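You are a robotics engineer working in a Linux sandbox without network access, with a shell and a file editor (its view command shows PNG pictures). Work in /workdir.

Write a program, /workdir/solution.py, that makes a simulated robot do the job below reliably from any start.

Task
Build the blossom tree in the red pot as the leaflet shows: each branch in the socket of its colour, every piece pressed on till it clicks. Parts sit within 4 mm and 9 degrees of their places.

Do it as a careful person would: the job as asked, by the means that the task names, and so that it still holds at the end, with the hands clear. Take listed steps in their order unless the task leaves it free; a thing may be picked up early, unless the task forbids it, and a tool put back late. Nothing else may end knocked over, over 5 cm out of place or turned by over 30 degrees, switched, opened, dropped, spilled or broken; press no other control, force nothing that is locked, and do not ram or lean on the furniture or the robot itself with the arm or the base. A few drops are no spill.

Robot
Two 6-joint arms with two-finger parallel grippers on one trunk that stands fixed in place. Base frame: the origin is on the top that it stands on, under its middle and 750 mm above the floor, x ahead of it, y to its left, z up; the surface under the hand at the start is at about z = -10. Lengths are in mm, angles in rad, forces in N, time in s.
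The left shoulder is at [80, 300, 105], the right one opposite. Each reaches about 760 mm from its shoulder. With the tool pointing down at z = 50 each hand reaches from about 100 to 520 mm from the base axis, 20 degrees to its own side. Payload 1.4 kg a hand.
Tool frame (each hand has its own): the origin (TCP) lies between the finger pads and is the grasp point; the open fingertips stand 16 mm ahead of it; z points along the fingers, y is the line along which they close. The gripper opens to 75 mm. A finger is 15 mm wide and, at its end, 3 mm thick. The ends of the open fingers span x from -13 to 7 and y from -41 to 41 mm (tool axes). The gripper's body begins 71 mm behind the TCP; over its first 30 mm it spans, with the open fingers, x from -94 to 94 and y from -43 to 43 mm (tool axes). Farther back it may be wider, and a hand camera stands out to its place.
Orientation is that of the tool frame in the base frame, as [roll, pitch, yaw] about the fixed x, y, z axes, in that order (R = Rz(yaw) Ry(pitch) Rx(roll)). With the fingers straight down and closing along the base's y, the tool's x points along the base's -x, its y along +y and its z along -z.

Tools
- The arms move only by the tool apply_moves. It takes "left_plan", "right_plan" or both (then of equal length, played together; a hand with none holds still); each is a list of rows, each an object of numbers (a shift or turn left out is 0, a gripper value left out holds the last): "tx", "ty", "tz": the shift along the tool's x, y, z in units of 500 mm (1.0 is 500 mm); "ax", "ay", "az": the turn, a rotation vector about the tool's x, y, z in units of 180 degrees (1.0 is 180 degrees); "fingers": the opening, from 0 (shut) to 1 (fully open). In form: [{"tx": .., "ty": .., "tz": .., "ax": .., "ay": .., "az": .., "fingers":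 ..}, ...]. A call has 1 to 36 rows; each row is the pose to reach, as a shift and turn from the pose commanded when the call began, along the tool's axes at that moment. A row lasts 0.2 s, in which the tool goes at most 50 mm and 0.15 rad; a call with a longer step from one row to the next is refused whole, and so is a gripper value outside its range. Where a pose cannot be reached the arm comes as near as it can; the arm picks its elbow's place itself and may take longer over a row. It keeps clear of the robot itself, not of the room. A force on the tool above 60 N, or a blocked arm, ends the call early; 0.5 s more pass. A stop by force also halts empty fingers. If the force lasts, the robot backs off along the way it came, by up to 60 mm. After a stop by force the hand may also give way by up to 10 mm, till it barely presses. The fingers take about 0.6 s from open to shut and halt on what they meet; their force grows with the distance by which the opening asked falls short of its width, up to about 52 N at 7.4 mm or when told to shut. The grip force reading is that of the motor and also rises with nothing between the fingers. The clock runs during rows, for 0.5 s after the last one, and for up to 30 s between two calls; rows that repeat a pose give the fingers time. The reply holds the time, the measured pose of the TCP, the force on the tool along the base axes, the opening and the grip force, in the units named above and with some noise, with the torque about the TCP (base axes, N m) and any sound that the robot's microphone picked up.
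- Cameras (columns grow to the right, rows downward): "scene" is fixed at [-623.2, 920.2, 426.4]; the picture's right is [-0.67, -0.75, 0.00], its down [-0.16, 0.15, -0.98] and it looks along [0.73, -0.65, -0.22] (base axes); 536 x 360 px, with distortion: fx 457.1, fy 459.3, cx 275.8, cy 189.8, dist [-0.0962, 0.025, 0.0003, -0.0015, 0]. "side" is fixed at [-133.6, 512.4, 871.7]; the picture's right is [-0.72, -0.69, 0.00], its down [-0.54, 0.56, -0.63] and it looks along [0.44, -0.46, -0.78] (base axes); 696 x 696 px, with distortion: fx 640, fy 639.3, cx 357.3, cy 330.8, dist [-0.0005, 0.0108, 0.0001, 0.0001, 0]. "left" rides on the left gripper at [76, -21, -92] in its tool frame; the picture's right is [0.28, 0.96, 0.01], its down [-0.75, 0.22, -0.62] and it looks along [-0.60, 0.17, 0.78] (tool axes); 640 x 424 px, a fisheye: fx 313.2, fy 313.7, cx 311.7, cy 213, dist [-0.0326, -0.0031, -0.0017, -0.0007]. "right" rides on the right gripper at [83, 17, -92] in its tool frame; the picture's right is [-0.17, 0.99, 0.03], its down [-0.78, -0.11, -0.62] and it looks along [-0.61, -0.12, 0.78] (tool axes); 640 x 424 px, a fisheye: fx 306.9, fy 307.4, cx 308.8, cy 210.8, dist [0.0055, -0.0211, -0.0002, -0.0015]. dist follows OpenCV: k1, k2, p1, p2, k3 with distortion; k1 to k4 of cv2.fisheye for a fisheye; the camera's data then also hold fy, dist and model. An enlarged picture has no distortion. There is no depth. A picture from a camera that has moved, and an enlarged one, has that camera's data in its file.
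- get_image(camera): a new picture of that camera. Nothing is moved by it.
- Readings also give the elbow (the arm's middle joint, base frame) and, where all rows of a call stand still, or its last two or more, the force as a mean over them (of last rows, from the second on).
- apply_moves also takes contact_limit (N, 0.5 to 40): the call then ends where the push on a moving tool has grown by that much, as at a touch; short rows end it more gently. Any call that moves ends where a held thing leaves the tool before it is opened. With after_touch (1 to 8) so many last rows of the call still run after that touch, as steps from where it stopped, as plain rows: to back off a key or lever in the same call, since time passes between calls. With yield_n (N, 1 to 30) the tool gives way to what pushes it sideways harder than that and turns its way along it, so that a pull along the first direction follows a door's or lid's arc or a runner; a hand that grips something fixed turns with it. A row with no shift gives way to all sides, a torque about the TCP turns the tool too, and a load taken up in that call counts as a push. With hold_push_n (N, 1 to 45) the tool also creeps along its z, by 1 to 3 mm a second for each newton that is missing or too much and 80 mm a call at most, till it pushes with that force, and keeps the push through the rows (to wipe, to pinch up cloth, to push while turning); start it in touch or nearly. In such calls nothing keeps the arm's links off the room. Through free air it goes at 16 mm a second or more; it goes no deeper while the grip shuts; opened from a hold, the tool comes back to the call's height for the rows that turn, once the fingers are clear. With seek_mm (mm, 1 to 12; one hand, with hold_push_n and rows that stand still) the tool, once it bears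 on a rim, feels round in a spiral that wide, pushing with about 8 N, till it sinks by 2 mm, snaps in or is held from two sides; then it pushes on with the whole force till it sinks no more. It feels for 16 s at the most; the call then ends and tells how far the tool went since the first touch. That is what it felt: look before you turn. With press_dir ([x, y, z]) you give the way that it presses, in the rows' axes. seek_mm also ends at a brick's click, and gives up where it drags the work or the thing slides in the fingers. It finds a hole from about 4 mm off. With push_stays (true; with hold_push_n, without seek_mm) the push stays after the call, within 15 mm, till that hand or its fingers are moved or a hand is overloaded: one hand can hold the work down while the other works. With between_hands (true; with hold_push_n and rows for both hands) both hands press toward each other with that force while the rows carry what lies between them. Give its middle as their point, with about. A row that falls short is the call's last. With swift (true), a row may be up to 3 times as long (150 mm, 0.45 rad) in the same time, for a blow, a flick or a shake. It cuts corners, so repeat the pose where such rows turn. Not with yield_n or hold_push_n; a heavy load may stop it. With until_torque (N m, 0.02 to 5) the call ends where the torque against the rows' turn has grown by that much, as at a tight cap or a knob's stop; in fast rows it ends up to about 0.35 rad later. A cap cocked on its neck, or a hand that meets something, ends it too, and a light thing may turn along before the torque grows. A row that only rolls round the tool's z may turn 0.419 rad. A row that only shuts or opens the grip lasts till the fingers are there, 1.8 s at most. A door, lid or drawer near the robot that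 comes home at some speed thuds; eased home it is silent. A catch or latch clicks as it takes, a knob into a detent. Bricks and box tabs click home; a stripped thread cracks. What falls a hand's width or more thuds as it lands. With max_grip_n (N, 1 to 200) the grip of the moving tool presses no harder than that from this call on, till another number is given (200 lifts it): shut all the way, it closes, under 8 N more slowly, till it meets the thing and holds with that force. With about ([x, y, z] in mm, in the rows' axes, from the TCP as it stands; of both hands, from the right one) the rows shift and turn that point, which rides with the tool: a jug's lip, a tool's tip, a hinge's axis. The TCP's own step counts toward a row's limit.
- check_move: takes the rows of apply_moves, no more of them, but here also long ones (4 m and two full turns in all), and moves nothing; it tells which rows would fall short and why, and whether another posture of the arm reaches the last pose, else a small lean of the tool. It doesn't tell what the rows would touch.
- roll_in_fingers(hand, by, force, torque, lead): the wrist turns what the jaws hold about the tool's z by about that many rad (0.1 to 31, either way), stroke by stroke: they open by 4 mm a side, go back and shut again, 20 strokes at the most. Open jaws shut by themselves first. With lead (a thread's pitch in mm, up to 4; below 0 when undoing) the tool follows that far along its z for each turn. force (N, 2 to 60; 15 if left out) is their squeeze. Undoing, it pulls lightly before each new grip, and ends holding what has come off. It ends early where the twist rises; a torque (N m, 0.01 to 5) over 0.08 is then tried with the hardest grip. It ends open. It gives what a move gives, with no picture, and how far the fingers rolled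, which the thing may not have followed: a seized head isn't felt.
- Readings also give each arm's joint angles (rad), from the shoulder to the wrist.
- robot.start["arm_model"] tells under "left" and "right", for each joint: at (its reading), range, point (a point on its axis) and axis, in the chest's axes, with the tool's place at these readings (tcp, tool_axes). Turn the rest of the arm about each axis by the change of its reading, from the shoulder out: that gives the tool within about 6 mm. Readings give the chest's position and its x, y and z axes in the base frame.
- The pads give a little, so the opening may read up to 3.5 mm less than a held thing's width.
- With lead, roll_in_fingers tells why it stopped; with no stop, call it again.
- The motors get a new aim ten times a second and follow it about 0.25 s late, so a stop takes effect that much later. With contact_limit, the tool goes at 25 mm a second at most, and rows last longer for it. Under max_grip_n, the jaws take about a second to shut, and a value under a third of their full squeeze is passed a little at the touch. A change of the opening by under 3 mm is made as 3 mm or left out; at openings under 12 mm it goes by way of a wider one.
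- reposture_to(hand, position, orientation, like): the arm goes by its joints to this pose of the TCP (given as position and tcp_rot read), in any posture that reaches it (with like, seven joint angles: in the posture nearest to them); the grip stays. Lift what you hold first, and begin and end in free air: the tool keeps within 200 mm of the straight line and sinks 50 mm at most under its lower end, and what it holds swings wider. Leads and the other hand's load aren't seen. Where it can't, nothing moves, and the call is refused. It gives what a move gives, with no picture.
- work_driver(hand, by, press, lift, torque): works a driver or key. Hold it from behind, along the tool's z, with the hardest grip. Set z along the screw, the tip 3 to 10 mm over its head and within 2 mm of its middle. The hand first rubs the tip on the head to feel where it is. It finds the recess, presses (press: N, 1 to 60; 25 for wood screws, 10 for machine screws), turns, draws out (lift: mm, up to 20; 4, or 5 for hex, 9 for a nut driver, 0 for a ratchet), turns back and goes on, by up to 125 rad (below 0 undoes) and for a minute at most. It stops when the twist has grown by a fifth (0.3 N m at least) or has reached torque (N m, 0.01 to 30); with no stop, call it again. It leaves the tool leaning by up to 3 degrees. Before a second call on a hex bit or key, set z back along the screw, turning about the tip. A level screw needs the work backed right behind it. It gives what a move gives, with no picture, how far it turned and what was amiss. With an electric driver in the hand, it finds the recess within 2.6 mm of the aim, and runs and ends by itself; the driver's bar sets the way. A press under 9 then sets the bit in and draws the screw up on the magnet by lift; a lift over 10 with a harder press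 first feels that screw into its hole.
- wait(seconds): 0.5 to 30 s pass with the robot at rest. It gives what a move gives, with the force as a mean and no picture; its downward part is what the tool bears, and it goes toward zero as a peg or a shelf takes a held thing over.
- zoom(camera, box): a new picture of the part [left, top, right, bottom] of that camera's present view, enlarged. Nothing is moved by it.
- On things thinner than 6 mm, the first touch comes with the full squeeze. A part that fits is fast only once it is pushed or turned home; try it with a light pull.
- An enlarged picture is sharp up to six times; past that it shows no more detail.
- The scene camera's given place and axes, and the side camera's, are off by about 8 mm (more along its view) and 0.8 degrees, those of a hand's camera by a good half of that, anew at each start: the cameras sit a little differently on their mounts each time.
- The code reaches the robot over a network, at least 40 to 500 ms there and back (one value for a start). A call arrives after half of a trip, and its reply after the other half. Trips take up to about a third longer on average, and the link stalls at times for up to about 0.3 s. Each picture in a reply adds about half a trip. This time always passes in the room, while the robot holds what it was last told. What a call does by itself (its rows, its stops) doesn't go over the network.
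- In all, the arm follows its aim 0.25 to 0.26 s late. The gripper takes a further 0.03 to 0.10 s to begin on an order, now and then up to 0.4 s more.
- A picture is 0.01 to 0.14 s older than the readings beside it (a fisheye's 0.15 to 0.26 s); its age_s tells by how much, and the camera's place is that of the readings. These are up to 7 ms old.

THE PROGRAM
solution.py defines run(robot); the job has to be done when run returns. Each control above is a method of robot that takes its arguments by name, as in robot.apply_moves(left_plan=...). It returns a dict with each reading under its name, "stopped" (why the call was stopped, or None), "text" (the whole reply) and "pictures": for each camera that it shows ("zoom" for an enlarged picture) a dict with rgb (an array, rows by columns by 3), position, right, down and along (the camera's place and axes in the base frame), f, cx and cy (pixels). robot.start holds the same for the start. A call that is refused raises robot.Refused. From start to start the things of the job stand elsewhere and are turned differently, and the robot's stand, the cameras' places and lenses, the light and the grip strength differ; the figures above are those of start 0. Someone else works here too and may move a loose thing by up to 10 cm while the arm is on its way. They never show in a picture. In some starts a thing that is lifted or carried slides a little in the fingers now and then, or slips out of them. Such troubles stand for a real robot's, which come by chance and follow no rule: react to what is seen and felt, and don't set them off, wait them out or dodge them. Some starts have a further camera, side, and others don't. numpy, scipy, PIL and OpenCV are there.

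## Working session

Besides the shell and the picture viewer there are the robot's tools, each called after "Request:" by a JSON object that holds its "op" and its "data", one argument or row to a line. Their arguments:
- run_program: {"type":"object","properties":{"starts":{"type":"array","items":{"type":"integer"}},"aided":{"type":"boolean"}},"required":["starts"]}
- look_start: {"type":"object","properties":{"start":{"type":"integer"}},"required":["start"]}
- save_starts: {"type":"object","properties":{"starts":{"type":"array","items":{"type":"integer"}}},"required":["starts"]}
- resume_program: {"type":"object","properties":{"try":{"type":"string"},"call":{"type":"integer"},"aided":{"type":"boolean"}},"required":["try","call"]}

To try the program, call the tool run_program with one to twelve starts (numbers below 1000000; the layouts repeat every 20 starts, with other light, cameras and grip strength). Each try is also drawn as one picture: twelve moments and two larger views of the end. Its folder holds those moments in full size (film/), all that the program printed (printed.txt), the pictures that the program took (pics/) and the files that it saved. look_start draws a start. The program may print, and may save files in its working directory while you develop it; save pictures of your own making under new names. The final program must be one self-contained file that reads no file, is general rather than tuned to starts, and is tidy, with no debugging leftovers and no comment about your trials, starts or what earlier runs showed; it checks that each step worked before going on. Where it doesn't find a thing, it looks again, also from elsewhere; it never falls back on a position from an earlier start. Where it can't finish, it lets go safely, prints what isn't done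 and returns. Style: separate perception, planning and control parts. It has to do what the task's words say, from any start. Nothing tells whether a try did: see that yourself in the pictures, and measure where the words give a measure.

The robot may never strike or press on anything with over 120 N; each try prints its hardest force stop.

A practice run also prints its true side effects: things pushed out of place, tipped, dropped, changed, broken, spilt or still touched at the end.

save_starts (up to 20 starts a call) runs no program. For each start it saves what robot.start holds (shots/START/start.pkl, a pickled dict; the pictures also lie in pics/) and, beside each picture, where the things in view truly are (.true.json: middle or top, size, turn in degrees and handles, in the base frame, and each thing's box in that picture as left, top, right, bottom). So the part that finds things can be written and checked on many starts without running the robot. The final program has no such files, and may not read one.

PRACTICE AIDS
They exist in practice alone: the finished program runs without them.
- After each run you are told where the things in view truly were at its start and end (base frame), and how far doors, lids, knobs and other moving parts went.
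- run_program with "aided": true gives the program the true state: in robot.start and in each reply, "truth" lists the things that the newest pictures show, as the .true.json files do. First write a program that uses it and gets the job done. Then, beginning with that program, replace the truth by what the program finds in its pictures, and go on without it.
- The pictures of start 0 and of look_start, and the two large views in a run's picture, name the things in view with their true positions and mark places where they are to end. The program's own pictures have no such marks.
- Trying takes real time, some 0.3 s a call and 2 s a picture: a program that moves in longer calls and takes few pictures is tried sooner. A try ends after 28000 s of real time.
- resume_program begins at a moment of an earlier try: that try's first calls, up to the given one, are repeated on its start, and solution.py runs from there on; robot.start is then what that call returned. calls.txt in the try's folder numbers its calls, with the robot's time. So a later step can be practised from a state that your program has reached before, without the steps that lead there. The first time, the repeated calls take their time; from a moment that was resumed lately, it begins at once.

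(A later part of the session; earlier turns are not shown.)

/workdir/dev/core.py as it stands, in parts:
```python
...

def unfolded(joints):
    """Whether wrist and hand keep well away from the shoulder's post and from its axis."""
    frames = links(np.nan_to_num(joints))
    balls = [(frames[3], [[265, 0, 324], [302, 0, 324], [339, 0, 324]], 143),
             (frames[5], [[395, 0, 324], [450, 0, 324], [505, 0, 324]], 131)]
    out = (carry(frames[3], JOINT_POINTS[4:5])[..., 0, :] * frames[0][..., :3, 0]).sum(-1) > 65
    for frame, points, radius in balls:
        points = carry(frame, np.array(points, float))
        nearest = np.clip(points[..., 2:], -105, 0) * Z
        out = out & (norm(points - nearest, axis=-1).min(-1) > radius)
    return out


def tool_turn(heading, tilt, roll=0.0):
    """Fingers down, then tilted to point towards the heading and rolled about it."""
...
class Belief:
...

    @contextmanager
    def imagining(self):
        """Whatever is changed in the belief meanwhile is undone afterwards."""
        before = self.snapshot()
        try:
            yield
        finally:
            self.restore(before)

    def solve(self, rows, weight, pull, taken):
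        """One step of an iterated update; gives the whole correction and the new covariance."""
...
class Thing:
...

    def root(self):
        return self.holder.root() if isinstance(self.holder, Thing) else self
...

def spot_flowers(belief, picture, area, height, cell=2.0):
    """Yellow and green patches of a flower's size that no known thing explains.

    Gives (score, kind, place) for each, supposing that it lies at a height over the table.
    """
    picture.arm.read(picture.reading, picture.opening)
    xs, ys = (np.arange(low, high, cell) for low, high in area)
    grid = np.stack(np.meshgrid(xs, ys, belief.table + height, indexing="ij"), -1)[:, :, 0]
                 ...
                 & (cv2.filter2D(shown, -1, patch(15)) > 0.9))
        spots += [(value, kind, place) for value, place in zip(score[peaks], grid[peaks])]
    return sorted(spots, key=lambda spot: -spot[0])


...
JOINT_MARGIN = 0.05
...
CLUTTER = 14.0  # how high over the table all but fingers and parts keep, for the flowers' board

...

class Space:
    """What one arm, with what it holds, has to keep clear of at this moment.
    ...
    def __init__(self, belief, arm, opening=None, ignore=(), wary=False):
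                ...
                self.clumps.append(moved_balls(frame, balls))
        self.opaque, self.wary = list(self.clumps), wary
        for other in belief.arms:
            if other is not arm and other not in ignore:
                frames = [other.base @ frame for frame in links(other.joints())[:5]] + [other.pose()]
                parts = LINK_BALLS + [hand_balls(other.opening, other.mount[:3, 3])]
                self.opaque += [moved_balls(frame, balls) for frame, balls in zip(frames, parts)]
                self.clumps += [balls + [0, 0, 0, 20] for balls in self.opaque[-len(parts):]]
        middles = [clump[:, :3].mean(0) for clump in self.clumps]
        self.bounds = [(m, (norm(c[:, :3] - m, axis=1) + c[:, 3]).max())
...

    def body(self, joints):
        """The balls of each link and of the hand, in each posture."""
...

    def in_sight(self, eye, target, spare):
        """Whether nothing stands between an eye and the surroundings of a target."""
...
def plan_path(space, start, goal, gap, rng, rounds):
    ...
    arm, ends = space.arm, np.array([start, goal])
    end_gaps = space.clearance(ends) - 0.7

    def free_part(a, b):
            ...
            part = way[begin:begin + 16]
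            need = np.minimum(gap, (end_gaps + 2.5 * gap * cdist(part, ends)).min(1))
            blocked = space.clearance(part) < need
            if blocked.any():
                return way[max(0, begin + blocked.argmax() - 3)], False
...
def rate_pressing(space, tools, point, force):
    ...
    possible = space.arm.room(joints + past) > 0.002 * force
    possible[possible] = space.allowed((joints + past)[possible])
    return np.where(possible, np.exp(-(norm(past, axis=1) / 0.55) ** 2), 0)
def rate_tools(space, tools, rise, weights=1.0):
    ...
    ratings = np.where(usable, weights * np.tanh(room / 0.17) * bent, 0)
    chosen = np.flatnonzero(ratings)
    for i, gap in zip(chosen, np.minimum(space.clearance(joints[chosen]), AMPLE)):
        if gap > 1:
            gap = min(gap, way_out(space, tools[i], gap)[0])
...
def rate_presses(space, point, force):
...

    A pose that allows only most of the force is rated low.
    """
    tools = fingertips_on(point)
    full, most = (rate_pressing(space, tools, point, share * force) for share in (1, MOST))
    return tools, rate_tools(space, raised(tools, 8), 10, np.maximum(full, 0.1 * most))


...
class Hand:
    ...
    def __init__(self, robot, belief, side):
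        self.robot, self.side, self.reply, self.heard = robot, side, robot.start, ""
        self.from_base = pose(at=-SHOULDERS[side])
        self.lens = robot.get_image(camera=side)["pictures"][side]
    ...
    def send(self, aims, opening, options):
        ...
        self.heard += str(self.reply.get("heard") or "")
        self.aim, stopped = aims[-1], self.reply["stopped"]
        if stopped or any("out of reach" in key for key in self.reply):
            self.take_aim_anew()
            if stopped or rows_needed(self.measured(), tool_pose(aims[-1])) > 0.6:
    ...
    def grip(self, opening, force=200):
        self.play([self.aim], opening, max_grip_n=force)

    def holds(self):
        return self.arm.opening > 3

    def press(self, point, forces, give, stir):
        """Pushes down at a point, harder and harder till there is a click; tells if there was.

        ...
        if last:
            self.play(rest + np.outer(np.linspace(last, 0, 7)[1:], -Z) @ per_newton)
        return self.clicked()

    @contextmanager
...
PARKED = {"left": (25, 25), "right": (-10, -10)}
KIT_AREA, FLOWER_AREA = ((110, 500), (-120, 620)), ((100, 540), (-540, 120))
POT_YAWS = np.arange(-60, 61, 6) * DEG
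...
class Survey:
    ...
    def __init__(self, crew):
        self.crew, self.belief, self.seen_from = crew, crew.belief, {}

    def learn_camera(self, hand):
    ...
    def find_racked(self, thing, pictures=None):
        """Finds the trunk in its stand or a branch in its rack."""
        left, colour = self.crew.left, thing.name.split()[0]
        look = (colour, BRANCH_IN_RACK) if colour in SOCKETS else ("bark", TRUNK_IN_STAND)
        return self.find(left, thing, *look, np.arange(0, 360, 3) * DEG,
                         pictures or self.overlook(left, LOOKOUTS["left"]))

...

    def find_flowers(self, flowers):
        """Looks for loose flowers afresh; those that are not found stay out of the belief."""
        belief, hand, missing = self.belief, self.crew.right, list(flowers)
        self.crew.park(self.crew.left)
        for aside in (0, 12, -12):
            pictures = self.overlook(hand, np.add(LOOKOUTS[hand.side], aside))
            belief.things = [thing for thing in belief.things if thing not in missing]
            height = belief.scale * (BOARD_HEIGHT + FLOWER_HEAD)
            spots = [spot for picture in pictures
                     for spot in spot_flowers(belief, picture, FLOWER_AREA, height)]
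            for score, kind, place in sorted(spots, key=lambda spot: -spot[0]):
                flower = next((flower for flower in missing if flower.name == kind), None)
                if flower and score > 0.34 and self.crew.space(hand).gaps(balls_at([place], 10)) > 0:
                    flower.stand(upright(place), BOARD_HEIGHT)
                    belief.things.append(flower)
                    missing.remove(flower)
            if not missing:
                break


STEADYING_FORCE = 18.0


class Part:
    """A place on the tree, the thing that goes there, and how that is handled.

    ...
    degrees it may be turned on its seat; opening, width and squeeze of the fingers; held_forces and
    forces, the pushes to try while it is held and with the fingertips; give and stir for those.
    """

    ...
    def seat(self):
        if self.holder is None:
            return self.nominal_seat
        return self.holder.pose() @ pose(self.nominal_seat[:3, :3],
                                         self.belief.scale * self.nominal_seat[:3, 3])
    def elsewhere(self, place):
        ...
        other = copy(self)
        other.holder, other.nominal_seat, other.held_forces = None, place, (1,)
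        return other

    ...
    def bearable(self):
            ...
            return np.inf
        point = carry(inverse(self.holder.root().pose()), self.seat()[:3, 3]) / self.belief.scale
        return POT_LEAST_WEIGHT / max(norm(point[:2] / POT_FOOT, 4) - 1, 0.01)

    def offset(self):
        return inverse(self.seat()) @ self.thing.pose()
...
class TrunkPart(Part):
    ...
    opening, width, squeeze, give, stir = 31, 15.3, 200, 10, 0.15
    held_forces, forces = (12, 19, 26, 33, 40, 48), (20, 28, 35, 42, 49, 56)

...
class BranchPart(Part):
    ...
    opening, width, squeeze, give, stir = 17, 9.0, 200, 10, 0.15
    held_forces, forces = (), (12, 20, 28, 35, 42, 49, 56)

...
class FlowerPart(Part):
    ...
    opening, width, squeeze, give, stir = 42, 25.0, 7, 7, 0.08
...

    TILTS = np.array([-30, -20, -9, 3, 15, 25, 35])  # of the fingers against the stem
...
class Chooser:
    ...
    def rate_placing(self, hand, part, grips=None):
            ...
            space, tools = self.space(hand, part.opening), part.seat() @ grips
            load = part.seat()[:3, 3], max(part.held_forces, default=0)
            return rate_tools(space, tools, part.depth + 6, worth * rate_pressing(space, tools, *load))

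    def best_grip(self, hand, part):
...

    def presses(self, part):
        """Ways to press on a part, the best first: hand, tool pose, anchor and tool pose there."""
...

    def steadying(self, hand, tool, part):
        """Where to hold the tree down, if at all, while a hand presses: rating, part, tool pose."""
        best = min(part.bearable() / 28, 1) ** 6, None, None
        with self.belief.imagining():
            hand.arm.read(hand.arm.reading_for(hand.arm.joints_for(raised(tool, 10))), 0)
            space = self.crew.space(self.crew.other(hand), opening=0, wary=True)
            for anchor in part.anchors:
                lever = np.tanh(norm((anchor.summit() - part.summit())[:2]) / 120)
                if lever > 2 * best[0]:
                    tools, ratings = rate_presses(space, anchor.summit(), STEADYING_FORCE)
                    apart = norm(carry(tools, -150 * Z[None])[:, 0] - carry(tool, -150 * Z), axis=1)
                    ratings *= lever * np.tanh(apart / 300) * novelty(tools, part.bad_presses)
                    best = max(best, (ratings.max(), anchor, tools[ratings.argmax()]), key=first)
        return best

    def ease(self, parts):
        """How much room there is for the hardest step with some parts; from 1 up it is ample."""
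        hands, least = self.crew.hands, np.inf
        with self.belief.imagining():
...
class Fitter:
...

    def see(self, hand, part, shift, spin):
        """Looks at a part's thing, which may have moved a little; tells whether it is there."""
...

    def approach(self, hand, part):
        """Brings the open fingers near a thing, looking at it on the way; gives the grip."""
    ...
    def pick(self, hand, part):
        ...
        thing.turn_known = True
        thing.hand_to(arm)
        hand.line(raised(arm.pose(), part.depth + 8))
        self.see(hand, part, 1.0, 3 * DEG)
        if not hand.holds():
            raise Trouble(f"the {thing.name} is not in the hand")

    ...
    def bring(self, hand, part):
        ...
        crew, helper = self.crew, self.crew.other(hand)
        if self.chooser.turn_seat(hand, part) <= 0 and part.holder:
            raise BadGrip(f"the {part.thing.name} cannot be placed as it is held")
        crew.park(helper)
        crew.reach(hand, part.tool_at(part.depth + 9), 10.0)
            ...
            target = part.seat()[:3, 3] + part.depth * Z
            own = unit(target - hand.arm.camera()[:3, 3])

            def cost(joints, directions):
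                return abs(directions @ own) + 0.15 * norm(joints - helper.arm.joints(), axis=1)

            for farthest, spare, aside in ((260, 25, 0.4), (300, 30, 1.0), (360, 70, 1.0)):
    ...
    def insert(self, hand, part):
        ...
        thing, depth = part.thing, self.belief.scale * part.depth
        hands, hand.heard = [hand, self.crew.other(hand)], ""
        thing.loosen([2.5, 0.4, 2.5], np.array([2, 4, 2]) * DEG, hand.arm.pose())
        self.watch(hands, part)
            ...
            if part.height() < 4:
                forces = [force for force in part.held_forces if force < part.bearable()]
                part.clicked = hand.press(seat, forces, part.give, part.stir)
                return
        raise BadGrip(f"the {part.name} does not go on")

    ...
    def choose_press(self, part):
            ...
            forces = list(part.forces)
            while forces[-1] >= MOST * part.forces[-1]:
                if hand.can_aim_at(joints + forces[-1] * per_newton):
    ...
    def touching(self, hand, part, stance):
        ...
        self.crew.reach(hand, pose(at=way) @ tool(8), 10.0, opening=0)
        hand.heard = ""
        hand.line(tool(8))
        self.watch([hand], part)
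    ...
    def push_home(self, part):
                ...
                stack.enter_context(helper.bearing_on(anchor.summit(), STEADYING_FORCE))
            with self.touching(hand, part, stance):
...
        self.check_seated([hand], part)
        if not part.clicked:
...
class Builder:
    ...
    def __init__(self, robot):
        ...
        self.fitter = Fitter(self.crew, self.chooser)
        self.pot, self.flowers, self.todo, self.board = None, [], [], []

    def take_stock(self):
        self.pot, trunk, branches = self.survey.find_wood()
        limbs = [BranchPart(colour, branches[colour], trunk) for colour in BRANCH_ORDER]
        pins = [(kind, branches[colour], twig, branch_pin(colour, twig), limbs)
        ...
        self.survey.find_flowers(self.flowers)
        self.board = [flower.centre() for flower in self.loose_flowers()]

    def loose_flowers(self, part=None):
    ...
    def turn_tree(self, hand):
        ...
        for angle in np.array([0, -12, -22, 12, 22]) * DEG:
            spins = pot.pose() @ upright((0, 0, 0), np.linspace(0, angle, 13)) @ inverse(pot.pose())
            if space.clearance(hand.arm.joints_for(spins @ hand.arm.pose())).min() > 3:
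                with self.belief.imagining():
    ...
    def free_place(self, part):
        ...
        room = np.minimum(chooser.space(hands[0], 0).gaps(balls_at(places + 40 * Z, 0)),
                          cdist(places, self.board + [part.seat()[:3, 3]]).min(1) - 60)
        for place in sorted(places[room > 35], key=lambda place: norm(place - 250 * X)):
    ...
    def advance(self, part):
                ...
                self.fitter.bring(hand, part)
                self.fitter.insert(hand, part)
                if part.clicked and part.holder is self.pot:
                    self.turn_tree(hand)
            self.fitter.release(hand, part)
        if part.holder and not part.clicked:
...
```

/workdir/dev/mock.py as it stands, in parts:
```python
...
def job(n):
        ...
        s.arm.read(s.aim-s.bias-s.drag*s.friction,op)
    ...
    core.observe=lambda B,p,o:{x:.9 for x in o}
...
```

```bash
cd /workdir/dev; cat > q.py <<'E'
from ed import *
# --- robot / planning
swap('10','def unfolded(joints):','def tool_turn','''def unfolded(joints):
    """How much farther than they must wrist and hand keep from the shoulder's post and its axis."""
    frames = links(np.nan_to_num(joints))
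    balls = [(frames[3], [[265, 0, 324], [302, 0, 324], [339, 0, 324]], 143),
             (frames[5], [[395, 0, 324], [450, 0, 324], [505, 0, 324]], 131)]
    out = (carry(frames[3], JOINT_POINTS[4:5])[..., 0, :] * frames[0][..., :3, 0]).sum(-1) - 65
    for frame, points, radius in balls:
        points = carry(frame, np.array(points, float))
        nearest = np.clip(points[..., 2:], -105, 0) * Z
        out = np.minimum(out, norm(points - nearest, axis=-1).min(-1) - radius)
    return out


''')
sub('40','''        self.opaque, self.wary = list(self.clumps), wary
        for other in belief.arms:
            if other is not arm and other not in ignore:
                frames = [other.base @ frame for frame in links(other.joints())[:5]] + [other.pose()]
                parts = LINK_BALLS + [hand_balls(other.opening, other.mount[:3, 3])]
                self.opaque += [moved_balls(frame, balls) for frame, balls in zip(frames, parts)]
                self.clumps += [balls + [0, 0, 0, 20] for balls in self.opaque[-len(parts):]]
''','''        self.opaque, self.wary = list(self.clumps), wary
        for other in belief.arms:
            if other is not arm and other not in ignore:
                body = arm_balls(other, other.joints(), hand_balls(other.opening, other.mount[:3, 3]))
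                self.opaque += body
                self.clumps += [balls + [0, 0, 0, 20] for balls in body]
''')
sub('40','class Space:','''def arm_balls(arm, joints, hand):
    """The balls of each link and of the hand, in one posture or in each of many."""
    frames = [arm.base @ frame for frame in links(np.nan_to_num(joints))]
    frames[5] = frames[5] @ TOOL_AT_ZERO
    return [moved_balls(frame, balls) for frame, balls in zip(frames, LINK_BALLS + [hand])]


def arms_apart(arm, postures, other, aim):
    """Whether each posture of an arm leaves room for an aim of the other, as the robot demands."""
    hand = hand_balls(arm.opening, arm.mount[:3, 3])
    own, others = (np.concatenate(arm_balls(*pair, hand[hand[:, 3] > 10])[2:], -2)
                   for pair in ((arm, postures), (other, aim)))
    return np.array([ball_gaps(balls, others).min() > 32 for balls in own], bool)


class Space:''')
swap('40','    def body(self, joints):','    def in_sight','''    def leeway(self, joints):
        """How far each posture keeps the arm from itself; negative too near a joint's limit."""
        foot, upper, *_, hand = arm_balls(self.arm, joints, self.hand)
        own = [ball_gaps(b, h).min() - 8 for h, b in zip(hand, np.concatenate([foot, upper], 1))]
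        return np.where(self.arm.room(joints) > JOINT_MARGIN / 2,
                        np.minimum(own, unfolded(joints - self.arm.offset)), -FAR)

    def gap(self, joints):
        """The least gap between the arm and its surroundings in each posture."""
        moving = np.concatenate(arm_balls(self.arm, joints, self.hand)[1:], 1)
        gaps = self.gaps(moving.reshape(-1, 4)).reshape(moving.shape[:2])
        if self.wary:
            gaps[:, -len(self.hand):] /= np.maximum(1, norm(self.hand[:, :3], axis=1) / 45)
        return gaps.min(1)

    def clearance(self, joints):
        joints = np.atleast_2d(joints)
        return np.where(self.leeway(joints) > 0, self.gap(joints), -FAR)

''')
sub('40','''    end_gaps = space.clearance(ends) - 0.7
''','''    end_gaps = space.gap(ends) - 0.7
    if space.clearance(goal)[0] < -3:
        return None
''')
sub('40','''            need = np.minimum(gap, (end_gaps + 2.5 * gap * cdist(part, ends)).min(1))
            blocked = space.clearance(part) < need
''','''            away = cdist(part, ends)
            need = np.minimum(gap, (end_gaps + 2.5 * gap * away).min(1))
            blocked = (space.gap(part) < need) | ((space.leeway(part) < 0) & (away[:, 0] > 0.15))
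''')
sub('40','space.allowed((joints + past)[possible])','space.leeway((joints + past)[possible]) > 0')
sub('40','''    chosen = np.flatnonzero(ratings)
    for i, gap in zip(chosen, np.minimum(space.clearance(joints[chosen]), AMPLE)):
''','''    ratings[ratings > 0] *= np.clip(space.leeway(joints[ratings > 0]) / 6, 0, 1)
    chosen = np.flatnonzero(ratings)
    for i, gap in zip(chosen, np.minimum(space.gap(joints[chosen]), AMPLE)):
''')
sub('40','MOST = 0.6  # the share of the hardest push that is mostly enough\n','')
sub('40','''    A pose that allows only most of the force is rated low.
    """
    tools = fingertips_on(point)
    full, most = (rate_pressing(space, tools, point, share * force) for share in (1, MOST))
    return tools, rate_tools(space, raised(tools, 8), 10, np.maximum(full, 0.1 * most))
''','''    A pose that allows only a part of the force is rated low.
    """
    tools = fingertips_on(point)
    weights = [share**4 * rate_pressing(space, tools, point, share * force)
               for share in (1, 0.8, 0.65, 0.5)]
    return tools, rate_tools(space, raised(tools, 8), 10, np.max(weights, 0))
''')
sub('70','while forces[-1] >= MOST * part.forces[-1]:','while forces[-1] >= part.forces[-1] / 2:')
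# --- control
sub('50','''        self.robot, self.side, self.reply, self.heard = robot, side, robot.start, ""
''','''        self.robot, self.side, self.reply = robot, side, robot.start
        self.heard, self.emptied = "", False
''')
sub('50','''        self.aim, stopped = aims[-1], self.reply["stopped"]
''','''        self.aim, stopped = aims[-1], self.reply["stopped"]
        self.emptied |= "left the tool" in str(stopped)
''')
sub('50','''        self.play([self.aim], opening, max_grip_n=force)

    def holds(self):
        return self.arm.opening > 3
''','''        self.emptied = False
        self.play([self.aim], opening, max_grip_n=force)

    def holds(self):
        return self.arm.opening > 3 and not self.emptied
''')
# --- fitting
sub('70','''give and stir for those.
''','''give and stir for those;
    reserve, the push that the placing hand should be able to give.
''')
sub('70','held_forces, forces = (12, 19, 26, 33, 40, 48), (20','reserve, held_forces, forces = 48, (12, 19, 26, 33, 40, 48), (20')
sub('70','held_forces, forces = (), (12','reserve, held_forces, forces = 0, (), (12')
sub('70','''    held_forces, forces = (4, 6, 8, 11, 14, 17, 20), (8, 12, 16, 19, 22, 25, 28, 31)
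''','''    # A harder push with the flower between the fingers can lever it off its pin.
    reserve, held_forces, forces = 20, (4, 6, 8), (9, 13, 17, 20, 24, 28, 32, 36, 40)
''')
sub('70','''        other.holder, other.nominal_seat, other.held_forces = None, place, (1,)
''','''        other.holder, other.nominal_seat, other.reserve, other.held_forces = None, place, 1, (1,)
''')
sub('70','''            load = part.seat()[:3, 3], max(part.held_forces, default=0)
            return rate_tools(space, tools, part.depth + 6, worth * rate_pressing(space, tools, *load))
''','''            worth = worth * rate_pressing(space, tools, part.seat()[:3, 3], part.reserve)
            return rate_tools(space, tools, part.depth + 6, worth)
''')
sub('70','''        if self.holder is None:
            return np.inf
        point = carry(inverse(self.holder.root()''','''        point = carry(inverse(self.holder.root()''')
sub('70','''    def presses(self, part):''','''    def can_place(self, hand, part):
        """Whether a thing can be brought onto its seat as it is held, if only just."""
        space = self.crew.space(hand, ignore=[part.thing, *self.belief.arms])
        joints = hand.arm.joints_for(np.array([part.tool_at(0), part.tool_at(part.depth + 9)]))
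        return part.as_placed(inverse(part.thing.local))[1] and space.clearance(joints).min() > 0

    def presses(self, part):''')
swap('70','    def steadying(self','    def ease(','''    def steadying(self, hand, tool, part):
        """Where to hold the tree down, if at all, while a hand presses: rating, part, tool pose."""
        best, helper = (min(part.bearable() / 28, 1) ** 6, None, None), self.crew.other(hand)
        joints = hand.arm.joints_for(raised(tool, 10))
        aim = joints + strain(hand.arm, joints, part.summit(), -part.forces[-1] * Z)
        with self.belief.imagining():
            hand.arm.read(hand.arm.reading_for(joints), 0)
            space = self.crew.space(helper, opening=0, wary=True)
        for anchor in part.anchors:
            lever = np.tanh(norm((anchor.summit() - part.summit())[:2]) / 120)
            if lever > 2 * best[0]:
                tools, ratings = rate_presses(space, anchor.summit(), STEADYING_FORCE)
                apart = arms_apart(helper.arm, helper.arm.joints_for(tools), hand.arm, aim)
                ratings *= 0.8 * lever * np.where(apart, 1, 0.3) * novelty(tools, part.bad_presses)
                best = max(best, (ratings.max(), anchor, tools[ratings.argmax()]), key=first)
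        return best

''')
sub('70','''        if self.chooser.turn_seat(hand, part) <= 0 and part.holder:
            raise''','''        self.chooser.turn_seat(hand, part)
        if part.holder and not self.chooser.can_place(hand, part):
            raise''')
sub('70','''            own = unit(target - hand.arm.camera()[:3, 3])

            def cost(joints, directions):
                return abs(directions @ own) + 0.15 * norm(joints - helper.arm.joints(), axis=1)
''','''            own, seated = unit(target - hand.arm.camera()[:3, 3]), hand.arm.joints_for(part.tool_at(0))
            aim = seated + strain(hand.arm, seated, target, -max(part.held_forces, default=0) * Z)

            def cost(joints, directions):
                return (abs(directions @ own) + 0.15 * norm(joints - helper.arm.joints(), axis=1)
                        - 2 * arms_apart(helper.arm, joints, hand.arm, aim))
''')
sub('70','''        hands, hand.heard = [hand, self.crew.other(hand)], ""
''','''        hands = [hand, self.crew.other(hand)]
''')
sub('70','''                forces = [force for force in part.held_forces if force < part.bearable()]
                part.clicked = hand.press(seat, forces, part.give, part.stir)
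                return
''','''                return hand.press(seat, part.held_forces, part.give, part.stir)
''')
sub('70','''        hand.heard = ""
        hand.line(tool(8))''','''        hand.line(tool(8))''')
sub('70','''            with self.touching(hand, part, stance):
                part.clicked = hand.press(part.summit(), forces, part.give, part.stir)
''','''            with part.listening(hand), self.touching(hand, part, stance):
                hand.press(part.summit(), forces, part.give, part.stir)
''')
sub('70','''    def offset(self):''','''    @contextmanager
    def listening(self, hand):
        """Takes a click that comes meanwhile as this part's, even if the step is cut short."""
        hand.heard = ""
        try:
            yield
        finally:
            self.clicked = hand.clicked()

    def offset(self):''')
sub('80','''                self.fitter.insert(hand, part)
                if part.clicked and part.holder is self.pot:
                    self.turn_tree(hand)
''','''                with part.listening(hand):
                    self.fitter.insert(hand, part)
            if part.clicked and part.holder is self.pot:
                self.turn_tree(hand)
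''')
sub('50','''till there is a click; tells if there was.''','''till there is a click.''')
sub('50','''-Z) @ per_newton)
        return self.clicked()
''','''-Z) @ per_newton)
''')
sub('80','''            spins = pot.pose() @ upright((0, 0, 0), np.linspace(0, angle, 13)) @ inverse(pot.pose())
''','''            steps = np.linspace(0, self.first_yaw + angle - yaw_of(pot.pose()), 13)
            spins = pot.pose() @ upright((0, 0, 0), steps) @ inverse(pot.pose())
''')
sub('80','''        limbs = [BranchPart(''','''        self.first_yaw = yaw_of(self.pot.pose())
        limbs = [BranchPart(''')
sub('80','self.pot, self.flowers, self.todo, self.board = None, [], [], []','self.pot, self.first_yaw, self.flowers, self.todo = None, 0.0, [], []')
sub('80','''        self.board = [flower.centre() for flower in self.loose_flowers()]
''','')
sub('80','cdist(places, self.board +','cdist(places, self.survey.board +')
# --- picking: the pinched point lies midway between the fingers
sub('70','''        thing.hand_to(arm)
        hand.line(raised(arm.pose(), part.depth + 8))
        self.see(hand, part, 1.0, 3 * DEG)
''','''        thing.hand_to(arm)
        thing.local = pose(at=-Y * carry(thing.local @ grip, PINCH)) @ thing.local
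        hand.line(raised(arm.pose(), part.depth + 8))
        self.see(hand, part, [1.0, 0.4, 1.0], 3 * DEG, enough=0.7)
''')
swap('70','    def see(self','    def approach','''    def see(self, hand, part, shift, spin, enough=0.5):
        """Looks at a part's thing, which may have moved a little; tells whether it is there."""
        belief, thing, doubt = self.belief, part.thing, part.thing.doubt()
        part.reshape()
        thing.loosen(shift, spin, thing.holder.pose() if isinstance(thing.holder, Arm) else None)
        picture = hand.picture(thing.centre(), 1.25 * thing.shape.size + max(20, 4 * doubt))
        before, best, result = belief.snapshot(), 0.0, belief.snapshot()
        for wide, reach in ((False, 8.0), (True, max(14.0, 3 * doubt))):
            belief.restore(before)
            thing.loosen(5.0 * wide, 10 * DEG * wide, pose(at=thing.centre()))
            share = locate(belief, picture, thing, part.guesses(wide), reach)
            if share > max(enough, best + 0.05, 0.62 * wide):
                best, result = share, belief.snapshot()
            if best > 0.75:
                break
        belief.restore(result)
        thing.turn_known = best > 0
        return thing.turn_known

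''')
sub('30','''    def root(self):''','''    def doubt(self):
        """How uncertain its place is against its holder, or against the hand that knows it best."""
        movers = [self.holder] if self.holder else self.belief.arms
        rows = [(adjoint(inverse(self.pose())) @ (self.motion() - m.motion()))[:3] for m in movers]
        return min(np.sqrt(np.diag(row @ self.belief.cov @ row.T).max()) for row in rows)

    def root(self):''')
# --- searching
sub('60','self.crew, self.belief, self.seen_from = crew, crew.belief, {}','''self.crew, self.belief, self.seen_from = crew, crew.belief, {}
        self.board, self.strays = [], []  # where flowers stood at first; where others were spotted''')
sub('60','''        left, colour = self.crew.left, thing.name.split()[0]
''','''        left, colour = self.crew.left, thing.name.split()[0]
        if not pictures:
            self.crew.park(self.crew.right)
''')
swap('60','    def find_flowers(self',None,'''    def find_flowers(self, flowers):
        """Looks for loose flowers afresh; those that are not found stay out of the belief."""
        belief, crew, missing, sights = self.belief, self.crew, list(flowers), [-500 * X]
        for hand, aside in ((crew.right, 0), (crew.right, 12), (crew.left, -12), (crew.right, -12)):
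            crew.park(crew.other(hand))
            pictures = self.overlook(hand, np.add(LOOKOUTS[hand.side], aside))
            belief.things = [thing for thing in belief.things if thing not in missing]
            spots = [(score - 0.12 * sum(norm(stray - sight[0]) < 20 for stray in self.strays), kind, sight)
                     for picture in pictures
                     for score, kind, sight in spot_flowers(belief, picture, FLOWER_AREAS[hand.side])]
            for score, kind, sight in sorted(spots, key=first, reverse=True):
                flower = next((flower for flower in missing if flower.name == kind), None)
                if (flower and score > 0.34 and cdist(sight, sights).min() > 15
                        and crew.space(hand).gaps(balls_at(sight[:1], 10)) > 0):
                    astray = bool(self.board) and cdist(sight[:1], self.board).min() > 10
                    flower.stand(upright(sight[0]), BOARD_HEIGHT, 11.0 if astray else 4.0)
                    flower.loosen([0, 0, 10 * astray], 0)
                    self.strays += [sight[0]] * int(astray)
                    sights += list(sight if astray else sight[:1])
                    belief.things.append(flower)
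                    missing.remove(flower)
            if not missing:
                break
        self.board = self.board or sights[1:]
''')
sub('60','KIT_AREA, FLOWER_AREA = ((110, 500), (-120, 620)), ((100, 540), (-540, 120))','''KIT_AREA = (110, 500), (-120, 620)
FLOWER_AREAS = {"left": ((80, 540), (-100, 560)), "right": ((80, 540), (-540, 120))}''')
sub('30','''def spot_flowers(belief, picture, area, height, cell=2.0):
    """Yellow and green patches of a flower's size that no known thing explains.

    Gives (score, kind, place) for each, supposing that it lies at a height over the table.
    """
    picture.arm.read(picture.reading, picture.opening)
''','''def spot_flowers(belief, picture, area, cell=2.0):
    """Yellow and green patches of a flower's size that no known thing explains.

    Gives for each a score, its kind and points of its line of sight, from the height of a flower's
    head on the board down to that of one on the table.
    """
    picture.arm.read(picture.reading, picture.opening)
    height, eye = belief.scale * (BOARD_HEIGHT + FLOWER_HEAD), picture.arm.camera()[:3, 3]
''')
sub('30','''        spots += [(value, kind, place) for value, place in zip(score[peaks], grid[peaks])]
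    return sorted(spots, key=lambda spot: -spot[0])
''','''        spots += [(value, kind, np.linspace(at, at + 22 * (at - eye) / (eye - at)[2], 5))
                  for value, at in zip(score[peaks], grid[peaks])]
    return spots
''')
sub('mock.py','Hand.press=lambda s,p,f,*a:bool(f) and not (os.environ.get("HARD") and f[0]==4)','Hand.press=lambda s,p,f,*a:setattr(s,"heard","snap"*(bool(f) and not (os.environ.get("HARD") and f[0]==4)))')
sub('mock.py',"B.things.append(f)\n","B.things.append(f);b.survey.board.append(f.centre())\n")
sub('snaps.py','PF=(8,12,16,19,22,25,28,31)','PF=(9,13,17,20,24,28,32,36,40)')
sub('snaps.py','6+(not held)','6+2*(not held)')
E
python3 q.py; python3 build.py; pkill -f mock.py; grep -n "allowed\|\.body(" ../src/*.py; HARD=1 timeout 560 python3 mock.py 31 32
```

```text
../src/50_control.py:177:            before, allowed, last = arm.pose(), give if last else 8.0, force
../src/50_control.py:179:            if self.clicked() or norm((arm.pose() - before)[:3, 3]) > allowed:
31 turn-22 lllllr(rG5)r(r-9)r(rB6)l(l-9)l(r-9)l(lR5)r(r-9)r(rB5)r(rB6)>[240.   0.]l(lR1)l(l-9)l(lR5)rl 390s robot 1394s
32 turn-12 lllllr(rG5)r(r-9)r(rB6)l(l-9)l(l-9)l(lR5)r(r-9)r(rB5)r(rB6)l(lR1)l(l-9)l(lR5)rr 407s robot 1363s
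```

```bash
cd /workdir; wc -l src/*.py; cd dev; cat build.py; cat e6.py; cat sm.sh; cat ev.sh; ls /workdir /workdir/dev
```

```text
   103 src/00_geometry.py
   149 src/10_robot.py
   193 src/20_kit.py
   590 src/30_perception.py
   245 src/40_planning.py
   212 src/50_control.py
   246 src/60_job.py
   471 src/70_fitting.py
   239 src/80_run.py
  2448 total
import sys,glob
src='\n\n'.join(open(f).read() for f in sorted(glob.glob('/workdir/src/*.py')))
open('/workdir/dev/core.py','w').write(src)
if len(sys.argv)>1:
    if sys.argv[1]=='final': open('/workdir/solution.py','w').write(src)
    else: open('/workdir/solution.py','w').write("import sys; sys.path.insert(0,'/workdir/dev')\n"+open(sys.argv[1]).read())
from dbg import *
def run(robot):
    hook();trace();core.print=lambda *a:log('PRINT',*a)
    try: core.run(Spy(robot))
    except BaseException: log('CRASH',__import__('traceback').format_exc())
    log('end');Log.flush()
#!/bin/bash
# summary of a run's logs
for d in /workdir/runs/$1_start*; do echo "== $(basename $d) $(grep -c PART $d/log.txt) parts $(tail -1 $d/log.txt | cut -c1-30)"; grep "PRINT\|CRASH\|ANEW\|Error" $d/log.txt | grep -v "Not done\|Stopped" | sed 's/PRINT//; s/ branch//g; s/^\[\([0-9]*\) [^]]*\]/\1/' | cut -c1-${2:-140} | head -${3:-6}; done
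#!/bin/bash
# ev.sh RUN from to [width]: condensed log
./lg.sh $1 400 | awk -v a=$2 -v b=$3 '$1>=a && $1<=b' | grep -v "TROUBLE in \(advance\|line\|pick\|insert\|bring\|recover\)\|REPLY {'stopped\|CHECKPOINT\|${5:-zzzz}" | sed 's/; the commanded pose is now the measured one//; s/clicked=//; s/blossom/bl/g; s/ on the / /' | cut -c1-${4:-120}
/workdir:
dev
pics
runs
shots
solution.py
src
start0
view

/workdir/dev:
__pycache__
ba0.pkl
br0.pkl
br1.pkl
br2.pkl
build.py
core.py
dbg.py
e1.py
e2.py
e3.py
e4.py
e5.py
e6.py
e7.py
ed.py
edge0.py
ev.sh
explore.py
f1.py
f2.py
f3.py
f4.py
f5.py
f6.py
f7.py
fake.py
fitn.py
g1.py
g2.py
g3.py
g4.py
g5.py
g6.py
g7.py
h1.py
h2.py
kin0.py
leaf.py
lg.sh
lib0.py
m.py
mock.py
mock_hard.txt
mont.py
p1.py
q.py
resume.json
rs.py
sm.sh
snaps.py
t1.py
t2.py
t3.py
t4.py
t5.py
t6.py
t7.py
t8.py
t9.py
tr.py
tru.py
u1.py
u2.py
u3.py
```

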